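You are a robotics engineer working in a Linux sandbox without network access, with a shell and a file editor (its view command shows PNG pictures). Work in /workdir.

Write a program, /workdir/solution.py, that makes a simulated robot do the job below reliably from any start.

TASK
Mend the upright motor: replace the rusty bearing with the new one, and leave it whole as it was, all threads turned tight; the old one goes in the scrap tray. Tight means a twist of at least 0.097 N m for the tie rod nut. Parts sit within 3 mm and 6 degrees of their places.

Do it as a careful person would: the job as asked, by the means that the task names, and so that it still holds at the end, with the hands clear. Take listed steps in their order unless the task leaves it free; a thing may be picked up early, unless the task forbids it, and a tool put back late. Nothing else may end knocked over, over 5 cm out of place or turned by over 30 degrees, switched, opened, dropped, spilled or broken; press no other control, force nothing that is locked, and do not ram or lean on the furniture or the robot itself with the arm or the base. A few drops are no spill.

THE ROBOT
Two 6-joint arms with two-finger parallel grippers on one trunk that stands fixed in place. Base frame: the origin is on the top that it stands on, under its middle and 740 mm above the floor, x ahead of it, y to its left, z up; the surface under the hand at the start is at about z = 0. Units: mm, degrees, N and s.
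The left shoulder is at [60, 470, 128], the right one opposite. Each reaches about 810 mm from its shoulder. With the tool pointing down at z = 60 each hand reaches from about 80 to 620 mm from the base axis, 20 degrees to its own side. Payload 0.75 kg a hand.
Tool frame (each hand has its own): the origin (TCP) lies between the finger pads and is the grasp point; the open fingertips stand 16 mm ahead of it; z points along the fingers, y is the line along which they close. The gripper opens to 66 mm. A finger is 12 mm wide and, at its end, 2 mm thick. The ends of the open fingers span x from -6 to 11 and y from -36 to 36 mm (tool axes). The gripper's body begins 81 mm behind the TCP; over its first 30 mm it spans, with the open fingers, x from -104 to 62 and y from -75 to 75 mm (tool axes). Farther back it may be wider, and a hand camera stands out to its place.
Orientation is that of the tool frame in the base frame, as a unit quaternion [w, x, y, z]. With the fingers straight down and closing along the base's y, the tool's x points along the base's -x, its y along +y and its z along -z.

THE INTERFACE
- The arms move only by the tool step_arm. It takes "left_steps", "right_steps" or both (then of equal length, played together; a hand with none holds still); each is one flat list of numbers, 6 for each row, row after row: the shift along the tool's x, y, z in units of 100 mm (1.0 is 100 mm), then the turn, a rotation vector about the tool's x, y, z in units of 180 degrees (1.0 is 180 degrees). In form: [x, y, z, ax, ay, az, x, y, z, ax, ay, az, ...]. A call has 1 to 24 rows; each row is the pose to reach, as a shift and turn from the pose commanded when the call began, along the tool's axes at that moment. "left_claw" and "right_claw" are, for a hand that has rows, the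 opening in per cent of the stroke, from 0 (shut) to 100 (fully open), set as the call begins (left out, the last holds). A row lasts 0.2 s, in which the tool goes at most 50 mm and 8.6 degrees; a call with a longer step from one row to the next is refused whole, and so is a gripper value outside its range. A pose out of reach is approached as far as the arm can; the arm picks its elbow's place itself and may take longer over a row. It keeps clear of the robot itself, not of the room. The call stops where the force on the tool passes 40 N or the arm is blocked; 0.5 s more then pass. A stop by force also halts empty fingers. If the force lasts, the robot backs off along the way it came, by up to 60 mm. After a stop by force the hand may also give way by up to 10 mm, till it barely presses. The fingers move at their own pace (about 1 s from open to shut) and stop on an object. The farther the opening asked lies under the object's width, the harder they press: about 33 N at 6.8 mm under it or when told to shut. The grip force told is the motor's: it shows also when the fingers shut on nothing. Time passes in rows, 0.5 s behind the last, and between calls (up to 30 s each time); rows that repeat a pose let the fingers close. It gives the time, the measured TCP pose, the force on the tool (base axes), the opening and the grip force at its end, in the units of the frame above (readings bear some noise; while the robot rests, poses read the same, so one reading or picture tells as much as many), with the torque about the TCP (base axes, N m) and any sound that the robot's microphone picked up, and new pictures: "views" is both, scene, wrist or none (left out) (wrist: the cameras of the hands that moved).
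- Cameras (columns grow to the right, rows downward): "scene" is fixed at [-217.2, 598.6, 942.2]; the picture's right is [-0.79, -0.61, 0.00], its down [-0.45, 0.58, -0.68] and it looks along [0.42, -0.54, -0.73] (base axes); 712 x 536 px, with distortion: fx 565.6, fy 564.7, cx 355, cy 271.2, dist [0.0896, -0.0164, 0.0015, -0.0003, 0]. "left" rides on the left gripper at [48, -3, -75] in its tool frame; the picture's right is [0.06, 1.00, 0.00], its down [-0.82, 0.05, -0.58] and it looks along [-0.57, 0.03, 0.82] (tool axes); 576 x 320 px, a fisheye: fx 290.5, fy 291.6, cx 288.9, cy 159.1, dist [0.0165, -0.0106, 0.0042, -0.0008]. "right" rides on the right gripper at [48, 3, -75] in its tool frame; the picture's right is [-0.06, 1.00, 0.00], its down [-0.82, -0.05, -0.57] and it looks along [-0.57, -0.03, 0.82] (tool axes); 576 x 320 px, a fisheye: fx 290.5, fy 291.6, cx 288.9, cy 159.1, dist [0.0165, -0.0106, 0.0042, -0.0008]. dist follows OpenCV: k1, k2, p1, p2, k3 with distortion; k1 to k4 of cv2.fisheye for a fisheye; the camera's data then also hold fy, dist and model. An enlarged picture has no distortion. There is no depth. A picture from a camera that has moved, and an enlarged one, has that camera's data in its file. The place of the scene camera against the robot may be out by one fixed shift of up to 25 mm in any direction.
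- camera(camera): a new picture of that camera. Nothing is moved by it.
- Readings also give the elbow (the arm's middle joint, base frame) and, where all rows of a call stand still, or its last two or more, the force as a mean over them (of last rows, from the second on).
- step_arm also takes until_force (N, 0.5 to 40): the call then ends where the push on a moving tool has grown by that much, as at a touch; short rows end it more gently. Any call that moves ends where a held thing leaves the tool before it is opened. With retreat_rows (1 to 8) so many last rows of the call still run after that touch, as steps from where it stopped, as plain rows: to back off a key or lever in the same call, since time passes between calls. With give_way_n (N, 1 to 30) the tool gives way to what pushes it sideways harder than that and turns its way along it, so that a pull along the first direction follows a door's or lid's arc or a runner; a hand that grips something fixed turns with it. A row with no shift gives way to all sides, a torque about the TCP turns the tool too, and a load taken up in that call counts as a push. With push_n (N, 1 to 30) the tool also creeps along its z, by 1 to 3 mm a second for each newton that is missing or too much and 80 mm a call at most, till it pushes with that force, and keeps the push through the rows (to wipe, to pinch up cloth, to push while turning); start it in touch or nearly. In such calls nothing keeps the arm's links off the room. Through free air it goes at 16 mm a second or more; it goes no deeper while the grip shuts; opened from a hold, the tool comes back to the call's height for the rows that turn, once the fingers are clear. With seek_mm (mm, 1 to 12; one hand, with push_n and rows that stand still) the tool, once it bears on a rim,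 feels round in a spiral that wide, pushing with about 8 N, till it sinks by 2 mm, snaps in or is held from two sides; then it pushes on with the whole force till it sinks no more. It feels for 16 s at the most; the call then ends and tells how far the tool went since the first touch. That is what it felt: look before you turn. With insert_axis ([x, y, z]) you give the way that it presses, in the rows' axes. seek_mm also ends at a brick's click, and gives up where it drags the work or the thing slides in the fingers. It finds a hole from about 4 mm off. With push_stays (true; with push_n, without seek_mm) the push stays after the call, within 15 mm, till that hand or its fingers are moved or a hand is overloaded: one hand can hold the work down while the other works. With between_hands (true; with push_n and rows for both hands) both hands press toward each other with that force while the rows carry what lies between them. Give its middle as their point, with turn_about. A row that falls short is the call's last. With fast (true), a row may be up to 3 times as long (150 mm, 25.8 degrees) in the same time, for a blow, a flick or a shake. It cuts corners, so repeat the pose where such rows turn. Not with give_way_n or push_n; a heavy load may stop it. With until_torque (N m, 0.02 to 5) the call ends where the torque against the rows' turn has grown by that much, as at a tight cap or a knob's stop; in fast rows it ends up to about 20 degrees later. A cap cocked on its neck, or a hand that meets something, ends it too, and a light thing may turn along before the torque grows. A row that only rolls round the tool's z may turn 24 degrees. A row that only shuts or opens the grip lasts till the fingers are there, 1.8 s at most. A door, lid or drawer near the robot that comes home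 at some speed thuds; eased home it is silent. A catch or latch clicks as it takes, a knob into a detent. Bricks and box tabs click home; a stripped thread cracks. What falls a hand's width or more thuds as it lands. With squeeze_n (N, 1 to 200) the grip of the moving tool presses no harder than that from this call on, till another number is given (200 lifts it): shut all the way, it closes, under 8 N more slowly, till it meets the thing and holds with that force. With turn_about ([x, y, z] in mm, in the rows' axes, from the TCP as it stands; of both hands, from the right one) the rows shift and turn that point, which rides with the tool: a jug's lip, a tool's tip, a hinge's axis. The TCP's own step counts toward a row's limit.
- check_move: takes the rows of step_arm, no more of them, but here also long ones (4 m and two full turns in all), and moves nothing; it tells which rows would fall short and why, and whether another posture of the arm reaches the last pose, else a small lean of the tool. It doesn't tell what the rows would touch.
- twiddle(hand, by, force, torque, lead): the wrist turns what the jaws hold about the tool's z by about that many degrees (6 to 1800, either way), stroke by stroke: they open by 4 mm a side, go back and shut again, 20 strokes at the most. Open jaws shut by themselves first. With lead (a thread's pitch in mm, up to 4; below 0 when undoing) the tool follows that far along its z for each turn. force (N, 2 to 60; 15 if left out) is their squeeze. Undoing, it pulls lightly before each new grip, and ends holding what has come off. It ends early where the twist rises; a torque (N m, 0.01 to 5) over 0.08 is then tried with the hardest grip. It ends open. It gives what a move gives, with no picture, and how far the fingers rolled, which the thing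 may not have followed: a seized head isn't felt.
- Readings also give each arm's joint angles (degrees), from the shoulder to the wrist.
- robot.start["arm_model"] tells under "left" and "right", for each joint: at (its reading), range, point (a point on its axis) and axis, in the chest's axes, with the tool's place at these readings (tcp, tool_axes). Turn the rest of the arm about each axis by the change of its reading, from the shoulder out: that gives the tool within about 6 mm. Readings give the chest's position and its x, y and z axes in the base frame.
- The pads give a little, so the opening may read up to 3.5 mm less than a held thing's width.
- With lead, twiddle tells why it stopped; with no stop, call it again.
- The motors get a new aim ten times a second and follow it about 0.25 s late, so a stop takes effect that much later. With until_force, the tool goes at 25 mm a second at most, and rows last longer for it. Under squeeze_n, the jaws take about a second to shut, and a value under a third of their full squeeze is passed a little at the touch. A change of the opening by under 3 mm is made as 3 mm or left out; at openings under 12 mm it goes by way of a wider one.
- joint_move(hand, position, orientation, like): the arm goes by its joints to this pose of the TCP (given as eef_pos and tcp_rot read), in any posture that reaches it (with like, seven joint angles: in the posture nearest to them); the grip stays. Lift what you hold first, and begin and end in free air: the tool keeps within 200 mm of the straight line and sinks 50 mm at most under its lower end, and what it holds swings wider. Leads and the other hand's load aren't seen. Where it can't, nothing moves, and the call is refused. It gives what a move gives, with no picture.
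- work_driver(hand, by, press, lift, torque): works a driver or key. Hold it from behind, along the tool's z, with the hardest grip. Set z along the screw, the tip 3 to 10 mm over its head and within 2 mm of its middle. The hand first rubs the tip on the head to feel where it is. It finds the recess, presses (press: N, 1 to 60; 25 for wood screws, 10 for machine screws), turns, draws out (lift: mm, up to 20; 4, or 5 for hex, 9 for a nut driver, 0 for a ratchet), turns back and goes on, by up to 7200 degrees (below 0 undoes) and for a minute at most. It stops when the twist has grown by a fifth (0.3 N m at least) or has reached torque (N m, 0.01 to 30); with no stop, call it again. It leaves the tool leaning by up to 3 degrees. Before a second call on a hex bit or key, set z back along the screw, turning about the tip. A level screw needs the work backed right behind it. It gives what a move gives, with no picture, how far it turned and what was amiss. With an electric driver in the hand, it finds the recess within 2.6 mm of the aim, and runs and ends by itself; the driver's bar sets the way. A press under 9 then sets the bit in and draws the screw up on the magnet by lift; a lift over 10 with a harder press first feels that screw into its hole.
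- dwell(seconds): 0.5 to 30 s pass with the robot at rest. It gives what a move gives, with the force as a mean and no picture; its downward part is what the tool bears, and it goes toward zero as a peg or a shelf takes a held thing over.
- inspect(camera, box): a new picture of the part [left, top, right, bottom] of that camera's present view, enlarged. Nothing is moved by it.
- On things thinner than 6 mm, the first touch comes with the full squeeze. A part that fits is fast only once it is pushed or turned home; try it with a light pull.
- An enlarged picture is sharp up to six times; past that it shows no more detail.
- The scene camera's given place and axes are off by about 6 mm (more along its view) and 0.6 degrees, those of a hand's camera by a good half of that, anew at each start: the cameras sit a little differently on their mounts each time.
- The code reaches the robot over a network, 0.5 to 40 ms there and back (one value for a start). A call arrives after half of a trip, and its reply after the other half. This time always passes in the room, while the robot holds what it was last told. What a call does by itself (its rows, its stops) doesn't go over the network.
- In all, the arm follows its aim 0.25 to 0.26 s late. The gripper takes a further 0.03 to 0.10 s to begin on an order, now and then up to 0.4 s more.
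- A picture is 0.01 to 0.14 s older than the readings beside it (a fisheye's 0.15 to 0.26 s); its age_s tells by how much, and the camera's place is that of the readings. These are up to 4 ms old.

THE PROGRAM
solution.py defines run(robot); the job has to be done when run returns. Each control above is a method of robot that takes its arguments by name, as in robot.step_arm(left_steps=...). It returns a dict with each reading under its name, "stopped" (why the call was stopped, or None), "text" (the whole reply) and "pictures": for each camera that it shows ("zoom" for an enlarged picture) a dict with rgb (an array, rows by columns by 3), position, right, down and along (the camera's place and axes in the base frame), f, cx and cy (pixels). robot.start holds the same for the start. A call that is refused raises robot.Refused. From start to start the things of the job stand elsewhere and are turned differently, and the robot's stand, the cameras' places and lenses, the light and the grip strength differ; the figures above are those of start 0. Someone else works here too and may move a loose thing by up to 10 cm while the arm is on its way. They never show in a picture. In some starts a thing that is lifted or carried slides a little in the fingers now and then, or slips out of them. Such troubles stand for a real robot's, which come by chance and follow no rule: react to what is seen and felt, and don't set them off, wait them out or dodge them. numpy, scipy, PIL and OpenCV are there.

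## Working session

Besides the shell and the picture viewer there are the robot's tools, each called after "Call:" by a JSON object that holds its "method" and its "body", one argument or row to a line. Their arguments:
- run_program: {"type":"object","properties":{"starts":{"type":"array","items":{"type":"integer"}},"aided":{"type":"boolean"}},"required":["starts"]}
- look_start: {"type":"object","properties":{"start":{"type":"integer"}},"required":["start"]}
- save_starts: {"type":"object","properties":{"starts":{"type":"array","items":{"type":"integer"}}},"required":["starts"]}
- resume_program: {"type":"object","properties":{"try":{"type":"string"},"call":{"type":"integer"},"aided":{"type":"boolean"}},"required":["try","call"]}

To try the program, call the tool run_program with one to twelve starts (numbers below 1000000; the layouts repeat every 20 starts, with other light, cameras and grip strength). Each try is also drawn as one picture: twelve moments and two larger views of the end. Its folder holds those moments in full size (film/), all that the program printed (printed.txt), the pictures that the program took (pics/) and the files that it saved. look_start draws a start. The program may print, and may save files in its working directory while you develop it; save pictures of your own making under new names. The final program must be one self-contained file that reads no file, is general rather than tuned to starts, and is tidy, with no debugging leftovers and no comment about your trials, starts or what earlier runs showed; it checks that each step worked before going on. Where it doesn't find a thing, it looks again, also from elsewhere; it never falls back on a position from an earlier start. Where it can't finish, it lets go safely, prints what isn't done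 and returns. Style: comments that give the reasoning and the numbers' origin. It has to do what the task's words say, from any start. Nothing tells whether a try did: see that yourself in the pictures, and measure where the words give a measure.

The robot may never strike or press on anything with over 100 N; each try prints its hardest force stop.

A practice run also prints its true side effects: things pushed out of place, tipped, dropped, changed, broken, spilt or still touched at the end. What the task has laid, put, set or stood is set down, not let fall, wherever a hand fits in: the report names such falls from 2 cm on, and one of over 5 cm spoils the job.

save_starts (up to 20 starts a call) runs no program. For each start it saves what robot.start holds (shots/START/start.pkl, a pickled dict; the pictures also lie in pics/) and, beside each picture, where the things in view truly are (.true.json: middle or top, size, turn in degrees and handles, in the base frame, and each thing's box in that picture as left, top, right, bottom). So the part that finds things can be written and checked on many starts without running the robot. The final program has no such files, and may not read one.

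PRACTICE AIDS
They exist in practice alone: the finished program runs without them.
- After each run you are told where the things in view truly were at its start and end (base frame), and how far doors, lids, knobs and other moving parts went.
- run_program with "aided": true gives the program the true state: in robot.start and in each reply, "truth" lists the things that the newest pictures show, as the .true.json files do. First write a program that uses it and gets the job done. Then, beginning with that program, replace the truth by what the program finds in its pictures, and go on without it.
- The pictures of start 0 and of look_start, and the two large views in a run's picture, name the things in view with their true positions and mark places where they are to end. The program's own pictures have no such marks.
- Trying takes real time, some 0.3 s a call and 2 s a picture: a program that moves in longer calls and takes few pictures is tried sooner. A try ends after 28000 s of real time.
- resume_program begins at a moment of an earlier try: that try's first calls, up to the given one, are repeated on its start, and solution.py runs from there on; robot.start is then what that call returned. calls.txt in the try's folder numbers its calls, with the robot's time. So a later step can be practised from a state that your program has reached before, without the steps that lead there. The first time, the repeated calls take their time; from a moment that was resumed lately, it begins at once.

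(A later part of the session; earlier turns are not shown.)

```bash
cd /workdir; sed -n 331,650p src/60_job.py
```

```text
                self.fix(arm)
            self.check_hold(arm)
            arm.line(at(part.entry + 3), mm=6)  # the chamfers catch what is under 2 mm off
            arm.settle(at(part.entry + 3), arm.held.p, mm=0.5, height=2)
            arm.lower(at(part.entry - 4), arm.held.p, mm=3, force=13)
            self.check_hold(arm)
            if (arm.tool @ arm.held).p[2] < part.entry - 2.5:
                break
            arm.line(at(part.entry + 14), mm=6)
        else:
            raise Trouble(f"the {part.name} does not go on")
        arm.lower(at(part.rest), arm.held.p, mm=6, force=13)
        self.release(arm)

    def press(self, part):
        """Presses a part down with both fingertips, set beside the shaft."""
        top = around(part.pose.moved((part.height - part.tips) * UP), ANY_WAY)
        arm, _, (tool,) = self.plan(part.grips(), [top], 23, part, self.arms)
        self.travel(arm, tool @ BACK, claw=part.opening)
        self.fix(arm)
        arm.line(tool.moved(4 * UP), mm=12, claw=23)
        arm.settle(tool.moved(4 * UP), mm=0.9, height=2)
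        # Push fits take up to 30 N, and the reading holds some 8 N of the joints' friction.
        # The soft arm gives by up to 2 mm for each newton.
        arm.shift(-90 * UP, mm=3.8, until_force=38)
        arm.line(tool @ BACK, mm=12, claw=part.opening)

    def recover(self):
        """After a mishap: sets down what is still held, frees the fingers and draws back."""
        arm, part = self.arm, self.arm.load

        def holding():
            arm.rest()
            return arm.load and part.held_in(arm.width)

        if holding():
            pose = arm.tool @ arm.held
            if pose.p[2] > (ROD_TOP if self.bench.on_motor(pose) else 12):  # it hangs free
                with suppress(Trouble):
                    spot = self.free_spot(part, pose.p, [(0, arm, arm.held)])
                    self.set_down(arm, self.carry(arm, spot, 30))
        if holding():  # there is nothing better than to lower it till it bears
            with suppress(Trouble):
                arm.line(arm.tool.moved(-(arm.tool @ arm.held).p[2] * UP), mm=4, until_force=18)
            arm.relax()
        if arm.load:
            part.lose(arm.tool @ arm.held)
            arm.load = None
        arm.claw(min(66, max(arm.width + 14, 26)))
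        with suppress(Trouble):
            arm.line(arm.tool @ Pose(-35 * UP), mm=12, until_force=25)


# ---------------------------------------------------------------- the job

class Repair(Worker):
    """The steps of the job. Each starts from what is known now, so that it can be repeated."""

    TIGHT = 0.17  # N m beyond the wrist's friction: 0.097 is asked, and readings scatter by 0.02
    END = 167.0  # the strokes use the last joint's range of 175 degrees up to here

    def get_ready(self):
        """Finds the motor, and sets all three cameras and both arms' readings by it."""
        bench, motor = self.bench, self.bench.motor
        for arm in self.arms:
            self.park(arm)
            arm.calibrate()
        eye, fit = self.search(motor)
        seen_from = fit.pose.inverse() @ eye.camera
        motor.pose = upright(flat(fit.pose.p), fit.pose.yaw)
        bench.shield.pose = bench.seat(bench.shield)
        self.arms.sort(key=lambda arm: norm(arm.shoulder - motor.pose.p))
        box_side = sum(self.learn(arm) for arm in self.arms)
        if not box_side:
            raise Trouble("the hand cameras do not find the motor")
        if eye is self.scene:
            eye.camera = motor.pose @ seen_from
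        if box_side < 0:
            motor.pose = around(motor.pose, [180])[0]
        for part in (*bench.nuts, bench.shield):
            part.pose = bench.seat(part)

    def learn(self, arm):
        """Views of the motor from several sides tell the errors of an arm's readings.

        Only the terminal box tells the motor from itself turned half round. Returns how much
        better it fits on the side where it is supposed to be.
        """
        motor, box_side = self.bench.motor, 0.0
        for turns in (ANY_WAY, *np.split(ANY_WAY, 4)):
            try:
                self.watch(flat(motor.pose.p, 135), 200 if arm.sightings else 270, [arm], turns)
            except Trouble:
                continue
            if not arm.calibrated:
                arm.calibrate()
            if not arm.sightings:  # the first view may be 50 mm and 6 degrees off
                fit = self.spot(arm, motor, motor.pose.p)
                if not fit:
                    continue
                flip = 180 * round(wrap(motor.pose.yaw - fit.pose.yaw) / 180)
                arm.sighted(motor.pose @ around(fit.pose, [flip])[0].inverse() @ arm.tool)
            fit = self.fix(arm, 3.0, 1.2)
            if fit:
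                other = Match(fit.view, fit.shape, *around(fit.pose, [180]), fit.pivot, fit.spread)
                box_side += fit.score - other.refine().score
                self.anchor()
        return box_side

    def anchor(self):
        """Shifts and turns the motor to where the errors of both arms come out least."""
        bench = self.bench

        def split(x):
            frame = Pose().nudged(np.r_[x[:2], 0, 0, 0, x[2]], bench.motor.pose.p)
            return [(arm, errors, frame) for arm, errors in zip(self.arms, np.split(x[3:], 2))]

        def misfit(x):
            return np.concatenate([arm.misfit(errors, frame) for arm, errors, frame in split(x)])

        start = np.r_[0, 0, 0, self.arms[0].errors, self.arms[1].errors]
        for arm, errors, frame in split(least_squares(misfit, start, loss="soft_l1", max_nfev=30).x):
            arm.refit(errors, frame)
        bench.motor.pose = frame @ bench.motor.pose
        bench.shield.pose = bench.seat(bench.shield)

    # -- the nuts

    def wrench(self, nut):
        """The arm and tool pose for turning a nut: upright, or leaning as little as will do."""
        grips = [((lean / 1.5) ** 2, nut.grip(-lean)) for lean in range(14)]
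        arm, _, (tool,) = self.plan(grips, [around(nut.pose, ANY_WAY)], nut.opening, nut)
        return arm, tool

    def grip_nut(self, arm, tool, nut, way):
        """Rolls back and grips the nut's flats. Returns the stroke that there is room for."""
        def stance():
            """`tool` rolled to the first pair of flats within the joint's range."""
            first = -way * self.END - arm.sense * arm.joints_for(tool)[5]
            roll = first + way * (way * (nut.pose.yaw - tool.yaw - first) % 60)
            touch = nut.pose.p + (nut.tips + 4 + 15 * np.sin(np.radians(tool.tilt))) * UP
            return Pose(touch, tool.R @ turn(-roll * UP)) @ Pose((4 - TIP) * UP)

        def roll_to(goal):
            arm.roll(arm.sense * (arm.joints_for(goal)[5] - arm.aim[5]))

        if arm is not self.arm or norm(arm.tool.p - stance().p) > 8:
            self.travel(arm, stance() @ Pose(-30 * UP), claw=nut.opening)
        roll_to(stance())
        if not self.check(arm, nut):
            raise Trouble(f"the {nut.name} is not on its rod")
        goal = stance()
        if abs(arm.tool.gap(goal)[5]) > 10:
            roll_to(goal)
        arm.settle(goal, (0, 0, TIP - 4), mm=0.8)
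        self.shut(arm, nut)
        return self.END - way * arm.sense * arm.aim[5]

    def turn_nut(self, arm, nut, by):
        arm.roll(by)
        height = np.clip(nut.pose.p[2] + by / 360 * PITCH, NUT_SEAT, THREAD_START)
        nut.pose = upright(flat(nut.pose.p, height), nut.pose.yaw + by)

    def unscrew(self, nut):
        """Undoes a nut stroke by stroke, and lays it on the bench."""
        self.find(nut)
        if not self.bench.mounted(nut):  # it has slipped from the fingers
            self.clear_away(nut)
            return
        arm, tool = self.wrench(nut)
        spot = self.free_spot(nut, tool.p, [(0, arm, tool.inverse() @ nut.pose)])
        for count in range(12):  # 7 strokes of 300 degrees come short of the 6 turns, 8 suffice
            stroke = self.grip_nut(arm, tool, nut, 1)
            last = nut.pose.p[2] > THREAD_START - 0.55 or count > 7 and nut.pose.p[2] > THREAD_START - 1.5
            arm.shift(UP)  # the nut rises by 1 mm in a stroke
            self.turn_nut(arm, nut, stroke)
            if last:
                self.lift(arm, nut)
                self.set_down(arm, self.carry(arm, spot, 30))
                return
            arm.claw(nut.opening)
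        raise Trouble(f"the {nut.name} does not come off")

    def screw_on(self, nut):
        """Puts a nut on its rod, runs it down and feels it tight."""
        self.find(nut)
        if not self.bench.mounted(nut):
            self.insert(self.take(nut, around(self.bench.seat(nut, nut.rest), nut.alike)))
        arm, tool = self.wrench(nut)
        self.travel(arm, tool @ Pose(-30 * UP), claw=nut.opening)
        idle = []  # the twist reading is the wrist motor's, so it includes that joint's friction
        for by in (30, -6, -5, -5, -5, -5, -5):
            arm.roll(by)
            idle.append(arm.twist)
        idle = np.median(idle[2:])
        for _ in range(14):
            stroke = self.grip_nut(arm, tool, nut, -1)
            arm.shift(-2 * UP)  # a light push lets the thread start
            # Quickly till half a millimetre, which is 150 degrees, above the seat.
            free = np.clip((nut.pose.p[2] - NUT_SEAT - 0.5) / PITCH * 360, 0, stroke)
            self.turn_nut(arm, nut, -free)
            twist, stroke = 0.0, stroke - free
            while stroke > 3 and twist < self.TIGHT:
                step = 6 if twist < 0.06 else 3  # once seated, a degree adds 0.012 N m
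                self.turn_nut(arm, nut, -step)
                twist, stroke = abs(arm.twist - idle), stroke - step
                if twist >= self.TIGHT:  # a second reading guards against the scatter
                    arm.rest()
                    twist = (twist + abs(arm.twist - idle)) / 2
            arm.relax()
            arm.claw(nut.opening)
            if twist >= self.TIGHT:
                if self.check(arm, nut) and nut.pose.p[2] < NUT_SEAT + 1:
                    arm.line(arm.tool @ Pose(-30 * UP), mm=12)
                    return
                raise Trouble(f"the {nut.name} binds before it is down")
        raise Trouble(f"the {nut.name} does not get tight")

    # -- the shield and the bearings

    def clear_away(self, part):
        """Takes a part off the motor and lays it on the bench."""
        for _ in range(4):
            self.find(part)
            if not self.bench.on_motor(part.pose):
                return
            self.put_aside(part)
        raise Trouble(f"the {part.name} is still on the motor")

    def uncover(self):
        self.clear_away(self.bench.shield)
        self.bench.old.pose = self.bench.seat(self.bench.old)

    def scrap(self, part):
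        """Sets a part down in the tray, and sees that it lies there."""
        tray = self.bench.tray

        def floor():
            """Its middle if the hand gets at that, or else towards one of its ends."""
            self.find(tray)
            return [pose for x in (0, -30, 30)
                    for pose in around(tray.pose @ Pose((x, 0, TRAY_FLOOR)), ANY_WAY)]

        def inside():
            self.find(part)
            return (np.abs(tray.pose.local(part.pose.p)) < (*(TRAY_HALF - part.radius), 12)).all()

        if floor() and inside():
            return
        arm = self.take(part, floor(), STEEP)
        for _ in range(4):
            place, planned = self.carry(arm, floor(), HOVER), tray.pose
            if self.check(arm, tray) and np.abs(planned.gap(tray.pose)).max() < 10:
                place = tray.pose @ planned.inverse() @ place
                self.set_down(arm, Pose(flat(place.p, TRAY_FLOOR), place.R))
                break
        if arm.load or not self.check(arm, part) or not inside():
            raise Trouble(f"the {part.name} is not in the tray")

    def fit(self, part):
        """Puts a bearing or the shield in its seat, and makes sure that it is right down."""
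        def high():
            """How far it stands above its seat, by a fresh look."""
            if not self.check(self.arm, part) or not self.bench.mounted(part):
                raise Trouble(f"the {part.name} is not on the motor")
            return part.pose.p[2] - part.rest

        self.find(part)
        if not self.bench.mounted(part) or part.pose.p[2] > part.rest + 4:
            for arm in self.arms:
                arm.snapped = False
            self.insert(self.take(part, around(self.bench.seat(part), part.alike)))
        else:
            self.watch(part.pose.p, 170)
        for presses in range(4):
            # A bearing stops under 1 mm short of home, too little to be sure of in a picture.
            sure = part is not self.bench.new or any(arm.snapped for arm in self.arms) or presses > 2
            if high() < 1.5 and sure:
                return
            if part.pose.p[2] > part.rest + 4 or presses > 2:
                raise Trouble(f"the {part.name} is not seated")
            self.press(part)

    # -- the whole

    def steps(self):
        bench = self.bench
        return [("find the motor", self.get_ready),
                *((f"find the {x.name}", partial(self.find, x)) for x in (bench.tray, bench.new)),
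                # The shield needs the most room, so it has the first choice.
                ("find a place for the end shield", partial(self.spot_for, bench.shield)),
                *((f"take the {nut.name} off", partial(self.unscrew, nut)) for nut in bench.nuts),
                ("take the end shield off", self.uncover),
                ("put the rusty bearing in the scrap tray", partial(self.scrap, bench.old)),
                *((f"put the {x.name} on", partial(self.fit, x)) for x in (bench.new, bench.shield)),
                *((f"screw the {x.name} tight", partial(self.screw_on, x)) for x in bench.nuts)]

    def attempt(self, name, step):
        """Does a step, and after a mishap tidies up and does it again. Returns if it worked."""
        for _ in range(5):
            try:
                step()
                return True
            except Trouble as trouble:
                print(f"While trying to {name}: {trouble}.")
            with suppress(Trouble):
                self.recover()
        return False


def run(robot):
    job = Repair(robot)
    steps = job.steps()
    while steps and job.attempt(*steps[0]):
        steps.pop(0)
    if not job.attempt("take the hand away", partial(job.park, job.arm)):
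        steps.append(("take the hand away", None))
    print("Not done: " + "; ".join(name for name, _ in steps) if steps else "The motor is mended.")
```

```bash
cd /workdir; ls dev; cat dev/plansim.py; cat dev/build.sh dev/harness.py dev/trace.py dev/main.py dev/inject.py dev/summ.sh
```

```text
__pycache__
ba.py
ba0.pkl
base.py
build.sh
common.py
d1.pkl
edit.py
fing.py
fing2.py
fit.py
handfit.py
harness.py
hk.py
ident.py
inject.py
lib.py
main.py
mos.py
opt.py
plansim.py
plot.py
poke.py
poke2.py
poke3.py
q.py
res8.pkl
scores.py
src_old
stiff.py
stiff2.py
summ.sh
t1.py
t10.py
t11.py
t12.py
t13.py
t14.py
t2.py
t3.py
t4.py
t5.py
t6.py
t7.py
t8.py
t9.py
trace.py
tri.py
trk.py
vis.py
"""Offline test of the planning: perfect vision, ideal arms. usage: plansim.py layouts... """
exec(open('/workdir/dev/lib.py').read()); exec(open('/workdir/dev/trace.py').read())
import json, traceback
class Fake:
    class Refused(Exception): pass
    def __init__(s, k): s.start = pickle.load(open(f'/workdir/shots/{k}/start.pkl', 'rb')); s.n = 0
NEW = {0:(27,-95),1:(52,-149),2:(82,72),3:(132,-89),4:(3,-141),5:(293,-49),6:(221,-35),7:(133,-52),8:(69,-78),9:(15,-113),10:(215,-53),11:(33,-255),12:(88,-122),13:(181,-298),14:(84,-43),15:(91,-134),16:(165,-87),17:(112,-71),18:(155,-3),19:(21,-180)}
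def truth_of(k):
    T = {}
    for c in ('left', 'right', 'scene'):
        for t in json.load(open(f'/workdir/shots/{k}/pics/000_{c}.true.json'))['things']: T[t['name']] = t
    return T
S = {}
def leaf_dist(P):
    L = S['leaf']; Q = L.local(P)   # x along the board, y depth (front at -96)
    d = np.maximum.reduce([(-96 + 0.5 * Q[..., 2] - Q[..., 1]) / 1.118, np.abs(Q[..., 0]) - 210, Q[..., 2] - 265, Q[..., 1] - 96])
    return d
def note(arm, q):
    tool = arm.tool_at(q); P = tool.at(hand_points(arm.width)[0])
    if arm.load: P = np.vstack([P, (tool @ arm.held).at(arm.load.outline())])
    P = np.vstack([P, np.linspace(tool.p, tool.at(arm.WRIST), 5)])
    d = leaf_dist(P).min()
    if d < S['leafmin'][0]: S['leafmin'] = (round(d), S['step'], tool.p.round())
def play(self, aims, claw=None, **o):
    if claw is not None: self.width = claw
    if o.get('until_force') == 38: self.snapped = True; return 'force'
    off = self.aim - self.q; self.aim = np.array(aims[-1]); self.q = self.aim - off; note(self, self.q)
    self.twist = 0.3 if S.get('tight') and S['tight']() else 0
def drive(self, path, mm=35, claw=None, **o):
    if claw is not None: self.width = claw
    for a, b in zip([self.q] + list(path), path):
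        for q in self.ramp(a, b, 25): note(self, q)
    self.q = np.array(path[-1]); self.aim = self.aim_for(self.q)
Arm.play, Arm.drive = play, drive
Arm.get_in_step = Arm.calibrate = Arm.rest = Arm.relax = lambda s: None
Arm.learn_sag = lambda s, q: None
Arm.settle = lambda s, goal, *a, **k: s.line(goal)
Arm.lower = lambda s, goal, *a, **k: s.line(goal)
Worker.fix = lambda *a: None; Worker.check_hold = lambda *a: None
def check(s, arm, t):
    if s.bench.mounted(t) and not isinstance(t, Nut): t.pose = s.bench.seat(t)
    return True
Worker.check = check
def shut(s, arm, part): arm.width = part.width
_drag = Worker.drag
def drag(s, part): p = part.pose.p; _drag(s, part); S['out'].append('DRAG%s>%s' % (p[:2].round(), part.pose.p[:2].round()))
Worker.drag = drag
Worker.shut = shut
def bare(s, arm, place, r):
    s.watch(place, 160 + 1.5 * r, [arm]); ok = leaf_dist(place[None])[0] * 1.118 > r; g = place + r * np.concatenate([radial(np.arange(0, 360, 10.)) * k for k in (.3, .6, .8, 1)]); s.bench.clutter += list(g[leaf_dist(g) < 0]); S['out'].append('bare%s%s' % (place[:2].astype(int), '' if ok else 'NO')); return ok
Worker.bare = bare
_plan = Bench.plan
def plan(s, arms, grips, stops, opening, but=None, rise=0):
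    c, way = _plan(s, arms, grips, stops, opening, but, rise)
    if but is not None and len(S['out']) < 40 and sys._getframe(1).f_code.co_name != 'slide' and sys._getframe(2).f_code.co_name != 'free_spot': S['out'].append('%s:%s' % (but.name[:3], '%s%.0f/%.1f' % (way[0].name[0], way[2][0].tilt, c) if way else '-'))
    return c, way
Bench.plan = plan
def sim(k, seed, new=None):
    rng = np.random.default_rng(seed); T = truth_of(k); job = Repair(Fake(k)); b = job.bench
    lf = T['leaflet']; L = upright(flat(lf['centre']), lf['yaw'])
    if L.R[0, 1] < 0: L = upright(L.p, lf['yaw'] + 180)
    S.update(leaf=L, leafmin=(999,), step='ready', out=[], tight=None)
    for arm in job.arms:
        if seed: arm.errors[:] = rng.normal(size=9) * [.5, .3, .3, 2.5, 1.5, 3, 4, 4, .3]
        job.park(arm)
    b.motor.pose = upright(flat(T['ribbed end shield']['centre']) + (flat(rng.normal(size=2) * 3) if seed else 0))
    tr = T['scrap tray']; b.tray.pose = upright(flat(tr.get('centre') or tr['top']), tr['yaw']); b.new.pose = upright(flat(NEW[k] if new is None else new))
    for part in (*b.nuts, b.shield): part.pose = b.seat(part)
    job.arms.sort(key=lambda arm: norm(arm.shoulder - b.motor.pose.p))
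    for arm in job.arms:
        for turns in (ANY_WAY, *np.split(ANY_WAY, 4)):
            with suppress(Trouble): job.watch(flat(b.motor.pose.p, 135), 200, [arm], turns)
    t0 = time.process_time(); bad = []
    for name, step in job.steps()[3:]:
        S['step'] = name
        if 'screw' in name: nut = step.args[0]; S['tight'] = lambda: nut.pose is not None and nut.pose.p[2] <= NUT_SEAT and job.arm.width < 14
        try: step()
        except Trouble as e: bad.append(f'{name}: {e}'); job.arm.load = None; break
    return '%2d %s leaf%s cpu%.0f | %s' % (k, 'FAIL ' + str(bad) if bad else 'ok', S['leafmin'], time.process_time() - t0, ' '.join(S['out']))
if __name__ == '__main__':
    seed = int(sys.argv[1])
    for k in map(int, sys.argv[2:]): print(sim(k, seed), flush=True)
#!/bin/bash
# usage: build.sh [extra files]: concatenates the sources into solution.py
cd /workdir; cat $(ls src/[0-9]*.py) "$@" > solution.py; python3 -m py_compile solution.py


# ======== development harness
import pickle, sys, os, time
np.set_printoptions(precision=2, suppress=True, linewidth=200)
LOG = None
def log(*a):
    global LOG
    if LOG is None: LOG = open('log.txt', 'a')
    print(*a, file=LOG, flush=True)
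class Rec:
    def __init__(s, robot, n=0): s.r = robot; s.start = robot.start; s.Refused = robot.Refused; s.n = n; s.last = robot.start
    def __getattr__(s, name):
        def f(**kw):
            s.n += 1; r = getattr(s.r, name)(**kw); s.last = r
            extra = [l for l in r['text'].split('\n') if not l.startswith(('left_', 'right_', 'chest', 't:', 'left joints allow', 'right joints allow', 'stops so far'))] if name in ('step_arm', 'dwell', 'twiddle') else []
            if extra: log('   CALL', s.n, name, {k: v for k, v in kw.items() if 'steps' not in k}, '->', ' / '.join(extra)[:400])
            return r
        return f
def draw(m, name, k=1.5):
    v = m.view; im = cv2.resize(v.rgb, None, fx=k, fy=k, interpolation=cv2.INTER_CUBIC)
    for p, w in zip(getattr(m, 'uv', []), getattr(m, 'w', [])): cv2.circle(im, tuple(int(x) for x in ((p + .5) * k - .5) * 16), 14, (0, 255, 0) if w > .1 else (255, 0, 0), -1, 16, 4)
    cs, _ = cv2.findContours(1 - v.free, cv2.RETR_EXTERNAL, cv2.CHAIN_APPROX_SIMPLE); cv2.polylines(im, [(c * k).astype(np.int32) for c in cs], True, (255, 255, 0), 1)
    cv2.imwrite(name + '.jpg', im[..., ::-1])
class _P(pickle.Pickler):
    def persistent_id(s, o):
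        if isinstance(o, Rec): return ('robot',)
        if isinstance(o, type) and globals().get(o.__name__) is o: return ('class', o.__name__)
        return None
    def reducer_override(s, o):
        t = type(o)
        if globals().get(t.__name__) is t and not isinstance(o, Rec) and hasattr(o, '__dict__'): return (object.__new__, (t,), o.__dict__)
        return NotImplemented
class _U(pickle.Unpickler):
    robot = None
    def persistent_load(s, k): return s.robot if k[0] == 'robot' else globals()[k[1]]
def save(robot, name, state):
    robot.dwell(seconds=0.5)
    with open('ck_%.1f_%.0f.pkl' % (robot.last['t'], robot.last['left_eef_pos'][0]), 'wb') as f: _P(f).dump((robot.n, name, state))
    log('CHECKPOINT', name, 'call', robot.n, 't', robot.last['t'])
def load(robot, path=None):
    import glob
    if path is None: path = sorted(glob.glob('/workdir/runs/*/ck_%.1f_%.0f.pkl' % (robot.start['t'], robot.start['left_eef_pos'][0])))[-1]
    u = _U(open(path, 'rb')); u.robot = robot; n, name, state = u.load()
    if robot is not None: robot.n = n; log('RESUMED', path, name)
    return name, state
def truth(robot, names=None):
    r = robot.camera(camera='scene')
    T = r.get('truth', [])
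    for t in T:
        if names is None or any(n in t['name'] for n in names): log('   TRUE', t['name'], t.get('centre'), t.get('size'), 'yaw', t.get('yaw'), 'tilt', t.get('tilt'))
    return T
SHOT = [0]
def shot(arm, name, box=None):
    v = arm.look(box); SHOT[0] += 1; name = '%02d_%s' % (SHOT[0], name)
    cv2.imwrite(name + '.jpg', v.rgb[..., ::-1])
    with open(name + '.view', 'wb') as f: _P(f).dump((v, arm.tool, arm.mount, arm.width))
    return v
def loadview(path):
    u = _U(open(path, 'rb')); return u.load()


# ======== tracing
DEPTH = [0]; CUR = {}; NPIC = [0]; KEEP = [True]
def fmt(x):
    if isinstance(x, Pose): return '<%s y%.1f t%.1f>' % (x.p.round(1), x.yaw, x.tilt)
    if isinstance(x, (Thing, Eye)): return x.name
    if isinstance(x, Match): return 'fit(%.2f/%.0f %s d%s)' % (x.score, x.support, fmt(x.pose), x.moved.round(1))
    if isinstance(x, np.ndarray): return str(x.round(1)) if x.size < 8 else '[..]'
    if isinstance(x, (list, tuple)): return '[%s]' % ', '.join(fmt(v) for v in x) if len(x) < 4 else '[%s..%d]' % (fmt(x[0]), len(x))
    if isinstance(x, float): return '%.2f' % x
    return str(x)[:60] if not isinstance(x, (View, Shape)) else '.'
def traced(cls, name, pre=False, post=None):
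    f = getattr(cls, name)
    def g(self, *a, **k):
        head = '%s(%s)' % (name, ', '.join(fmt(x) for x in a)); ind = ' ' * DEPTH[0]
        if pre: log('%s> %s  #%d' % (ind, head, CUR['r'].n))
        DEPTH[0] += 1; n0 = CUR['r'].n; t0 = time.process_time()
        try: out = f(self, *a, **k)
        except Trouble as e: log('%s! %s: %s' % (ind, name, e)); raise
        finally: DEPTH[0] -= 1
        if not pre or out is not None or post: log('%s%s -> %s %s (%dc %.1fs)' % (ind, '< ' + name if pre else head, fmt(out), post(self, a, out) if post else '', CUR['r'].n - n0, time.process_time() - t0))
        return out
    setattr(cls, name, g)
def st(a): return 'q%s lag%s F%s w%.1f tip%s' % (a.q.round(1), (a.aim - a.q).round(2), np.round(a.robot.last.get(a.name + '_wrist_force', [0]), 0), a.width, a.tool.at(TIP * UP).round(1)) + (' foot' + fmt(a.tool @ a.held) if a.load else '')
def dump(m, tag):
    NPIC[0] += 1; name = 'v%03d_%s' % (NPIC[0] + CUR.get('base', 0), tag.replace(' ', '_'))
    if isinstance(m, Match):
        try:
            P, uv, along, J = m.linearise(); _, o, s = m.view.edges_across(uv, along, 3); m.uv, m.w = uv, (s * np.exp(-.5 * (o / .8) ** 2)).max(1)
        except Exception: pass
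        draw(m, name, 1); v = m.view
    else: v = m; cv2.imwrite(name + '.jpg', v.rgb[..., ::-1])
    if KEEP[0]:
        import copy; w = copy.copy(v); w.image = w._edge_maps = None; w.rgb = cv2.imencode('.jpg', v.rgb, [1, 95])[1]; w.free = cv2.imencode('.png', v.free)[1]
        with open(name + '.vw', 'wb') as f: _P(f).dump((w, m.pose if isinstance(m, Match) else None))
    return name[:4]
def loadvw(path):
    v, pose = _U(open(path, 'rb')).load(); v.rgb = cv2.imdecode(v.rgb, 1); v.free = cv2.imdecode(v.free, 0); v.image = cv2.GaussianBlur(v.rgb.astype(np.float32), (0, 0), .7); return v, pose
def trace_all():
    for n in ('spot', 'search', 'find', 'free_spot', 'take', 'lift', 'carry', 'release', 'set_down', 'insert', 'press', 'recover', 'put_aside', 'drag', 'grasp'): traced(Worker, n, True)
    for n in ('learn',): traced(Repair, n, True, lambda s, a, o: 'err %s motor %s' % (a[0].errors, fmt(s.bench.motor.pose)))
    traced(Repair, 'wrench'); traced(Repair, 'grip_nut', False, lambda s, a, o: st(a[0]))
    traced(Repair, 'turn_nut', False, lambda s, a, o: 'tw %.2f w %.1f q6 %.1f z %.2f' % (a[0].twist, a[0].width, a[0].q[5], a[1].pose.p[2]))
    traced(Worker, 'travel', False, lambda s, a, o: st(a[0])); traced(Worker, 'bare', False, lambda s, a, o: dump(CUR['view'], 'bare'))
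    traced(Worker, 'check', False, lambda s, a, o: fmt(a[1].pose) + ' ' + fmt(CUR['best']) + ' ' + dump(CUR['best'], a[1].name))
    def pf(s, a, o):
        m = CUR['match']; return ('' if o else 'FAILED ' + fmt(m)) + dump(m, 'fix') + ' trim%s' % a[0].trim
    traced(Worker, 'fix', False, pf)
    def ph(s, a, o): return dump(CUR['match'], 'hold') + ' %.2f held %s %s d%s ' % (CUR['match'].score, a[0].held.p, angles(a[0].held.R @ np.diag([-1, 1, -1.])).round(1), CUR['match'].moved.round(1)) + st(a[0])
    traced(Worker, 'check_hold', False, ph)
    traced(Thing, 'match_found', False, lambda s, a, o: s.name + ' ' + dump(o, s.name)); traced(Bench, 'slide')
    fm = Thing.match
    def match(self, *a): CUR['best'] = fm(self, *a); return CUR['best']
    Thing.match = match
    traced(Thing, 'candidates', False, lambda s, a, o: ' '.join(str(p[:2].round()) for p in o[:5]) + ' ' + dump(a[0], 'wide'))
    traced(Arm, 'settle', False, lambda s, a, o: 'gap%s' % s.tool.gap(a[0]))
    traced(Arm, 'lower', False, lambda s, a, o: st(s))
    traced(Arm, 'shift', False, lambda s, a, o: st(s)); traced(Arm, 'calibrate', False, lambda s, a, o: '%.2f %s' % (CUR['match'].score, s.mount.p))
    f = Match.refine
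    def refine(self, *a): CUR['match'] = self; return f(self, *a)
    Match.refine = refine
    global track
    ft = track
    def track(*a): CUR['match'] = ft(*a); return CUR['match']
    f2 = Eye.look
    def look(self, *a): CUR['view'] = f2(self, *a); return CUR['view']
    Eye.look = look

def run(robot):
    import traceback
    robot = CUR['r'] = Rec(robot); trace_all(); first = 0; T0 = time.time()
    if robot.start['t'] > 0:
        first, job = load(robot); CUR['base'] = 500
    else: job = Repair(robot)
    if 'inject' in globals(): inject(robot, job)
    for i, (name, step) in enumerate(job.steps()):
        if i < first: continue
        if i and i > first: save(robot, i, job)
        if i >= STOP: break
        log('==== STEP', i, name, '#%d' % robot.n, 'wall %.0f' % (time.time() - T0), time.strftime('%H:%M:%S'))
        for attempt in range(TRIES):
            try: step(); break
            except Trouble as e:
                print(name, '-', e); log('TROUBLE', e); truth(robot)
                if attempt == TRIES - 1: return
                with suppress(Trouble): job.recover()
            except Exception: log(traceback.format_exc()); raise
        if robot.last.get('truth') is not None and i > 2: truth(robot, ['nut', 'bearing', 'shield'])
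    job.park(job.arm); print('done', robot.n); log('END wall %.0f' % (time.time() - T0))


# ======== slip injection
def inject(robot, job):
    rng = np.random.default_rng(int(abs(robot.start['left_eef_pos'][0] * 10 + robot.start['right_eef_pos'][1] * 1000)) + SEED)
    todo = {}
    for name, ps in INJECT.items():
        for phase, p in zip(('off', 'on'), ps):
            if rng.random() < p: todo[name, phase] = 0.0 if rng.random() < LOW else rng.uniform(0.05, 0.9)
    log('INJECT', todo)
    carry = Worker.carry
    def g(self, arm, poses, height):
        part = arm.load; key = part.name, 'off' if self.bench.on_motor(arm.tool @ arm.held) else 'on'
        if key not in todo: return carry(self, arm, poses, height)
        frac = todo.pop(key); drive = Arm.drive
        def cut(s, path, **o):
            Arm.drive = drive
            k = int(frac * len(path))
            if k: drive(s, path[:k], **o)
            else: s.shift(rng.uniform(0, 25) * UP)
            log('TROUBLE INJECTED', key, 'at', fmt(s.tool @ s.held))
            s.claw(part.opening); s.claw(0)
            return 'the held thing left the tool'
        Arm.drive = cut
        try: return carry(self, arm, poses, height)
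        finally: Arm.drive = drive
    Worker.carry = g
#!/bin/bash
# usage: summ.sh RUN
for d in $(ls -d /workdir/runs/$1_start* | sort -V); do echo "== ${d##*/}"; sed -E 's/stops so far: [0-9]+, the hardest at [0-9]+ N( \/ )?//' $d/log.txt | grep -vE "CALL.*-> $" | grep -E "CALL|TROUBLE|> press|> drag|> recover|FAILED|check\(.*-> False" | sed -E 's/\(the readings are.*//; s/; the commanded.*//' | cut -c1-170; done
```

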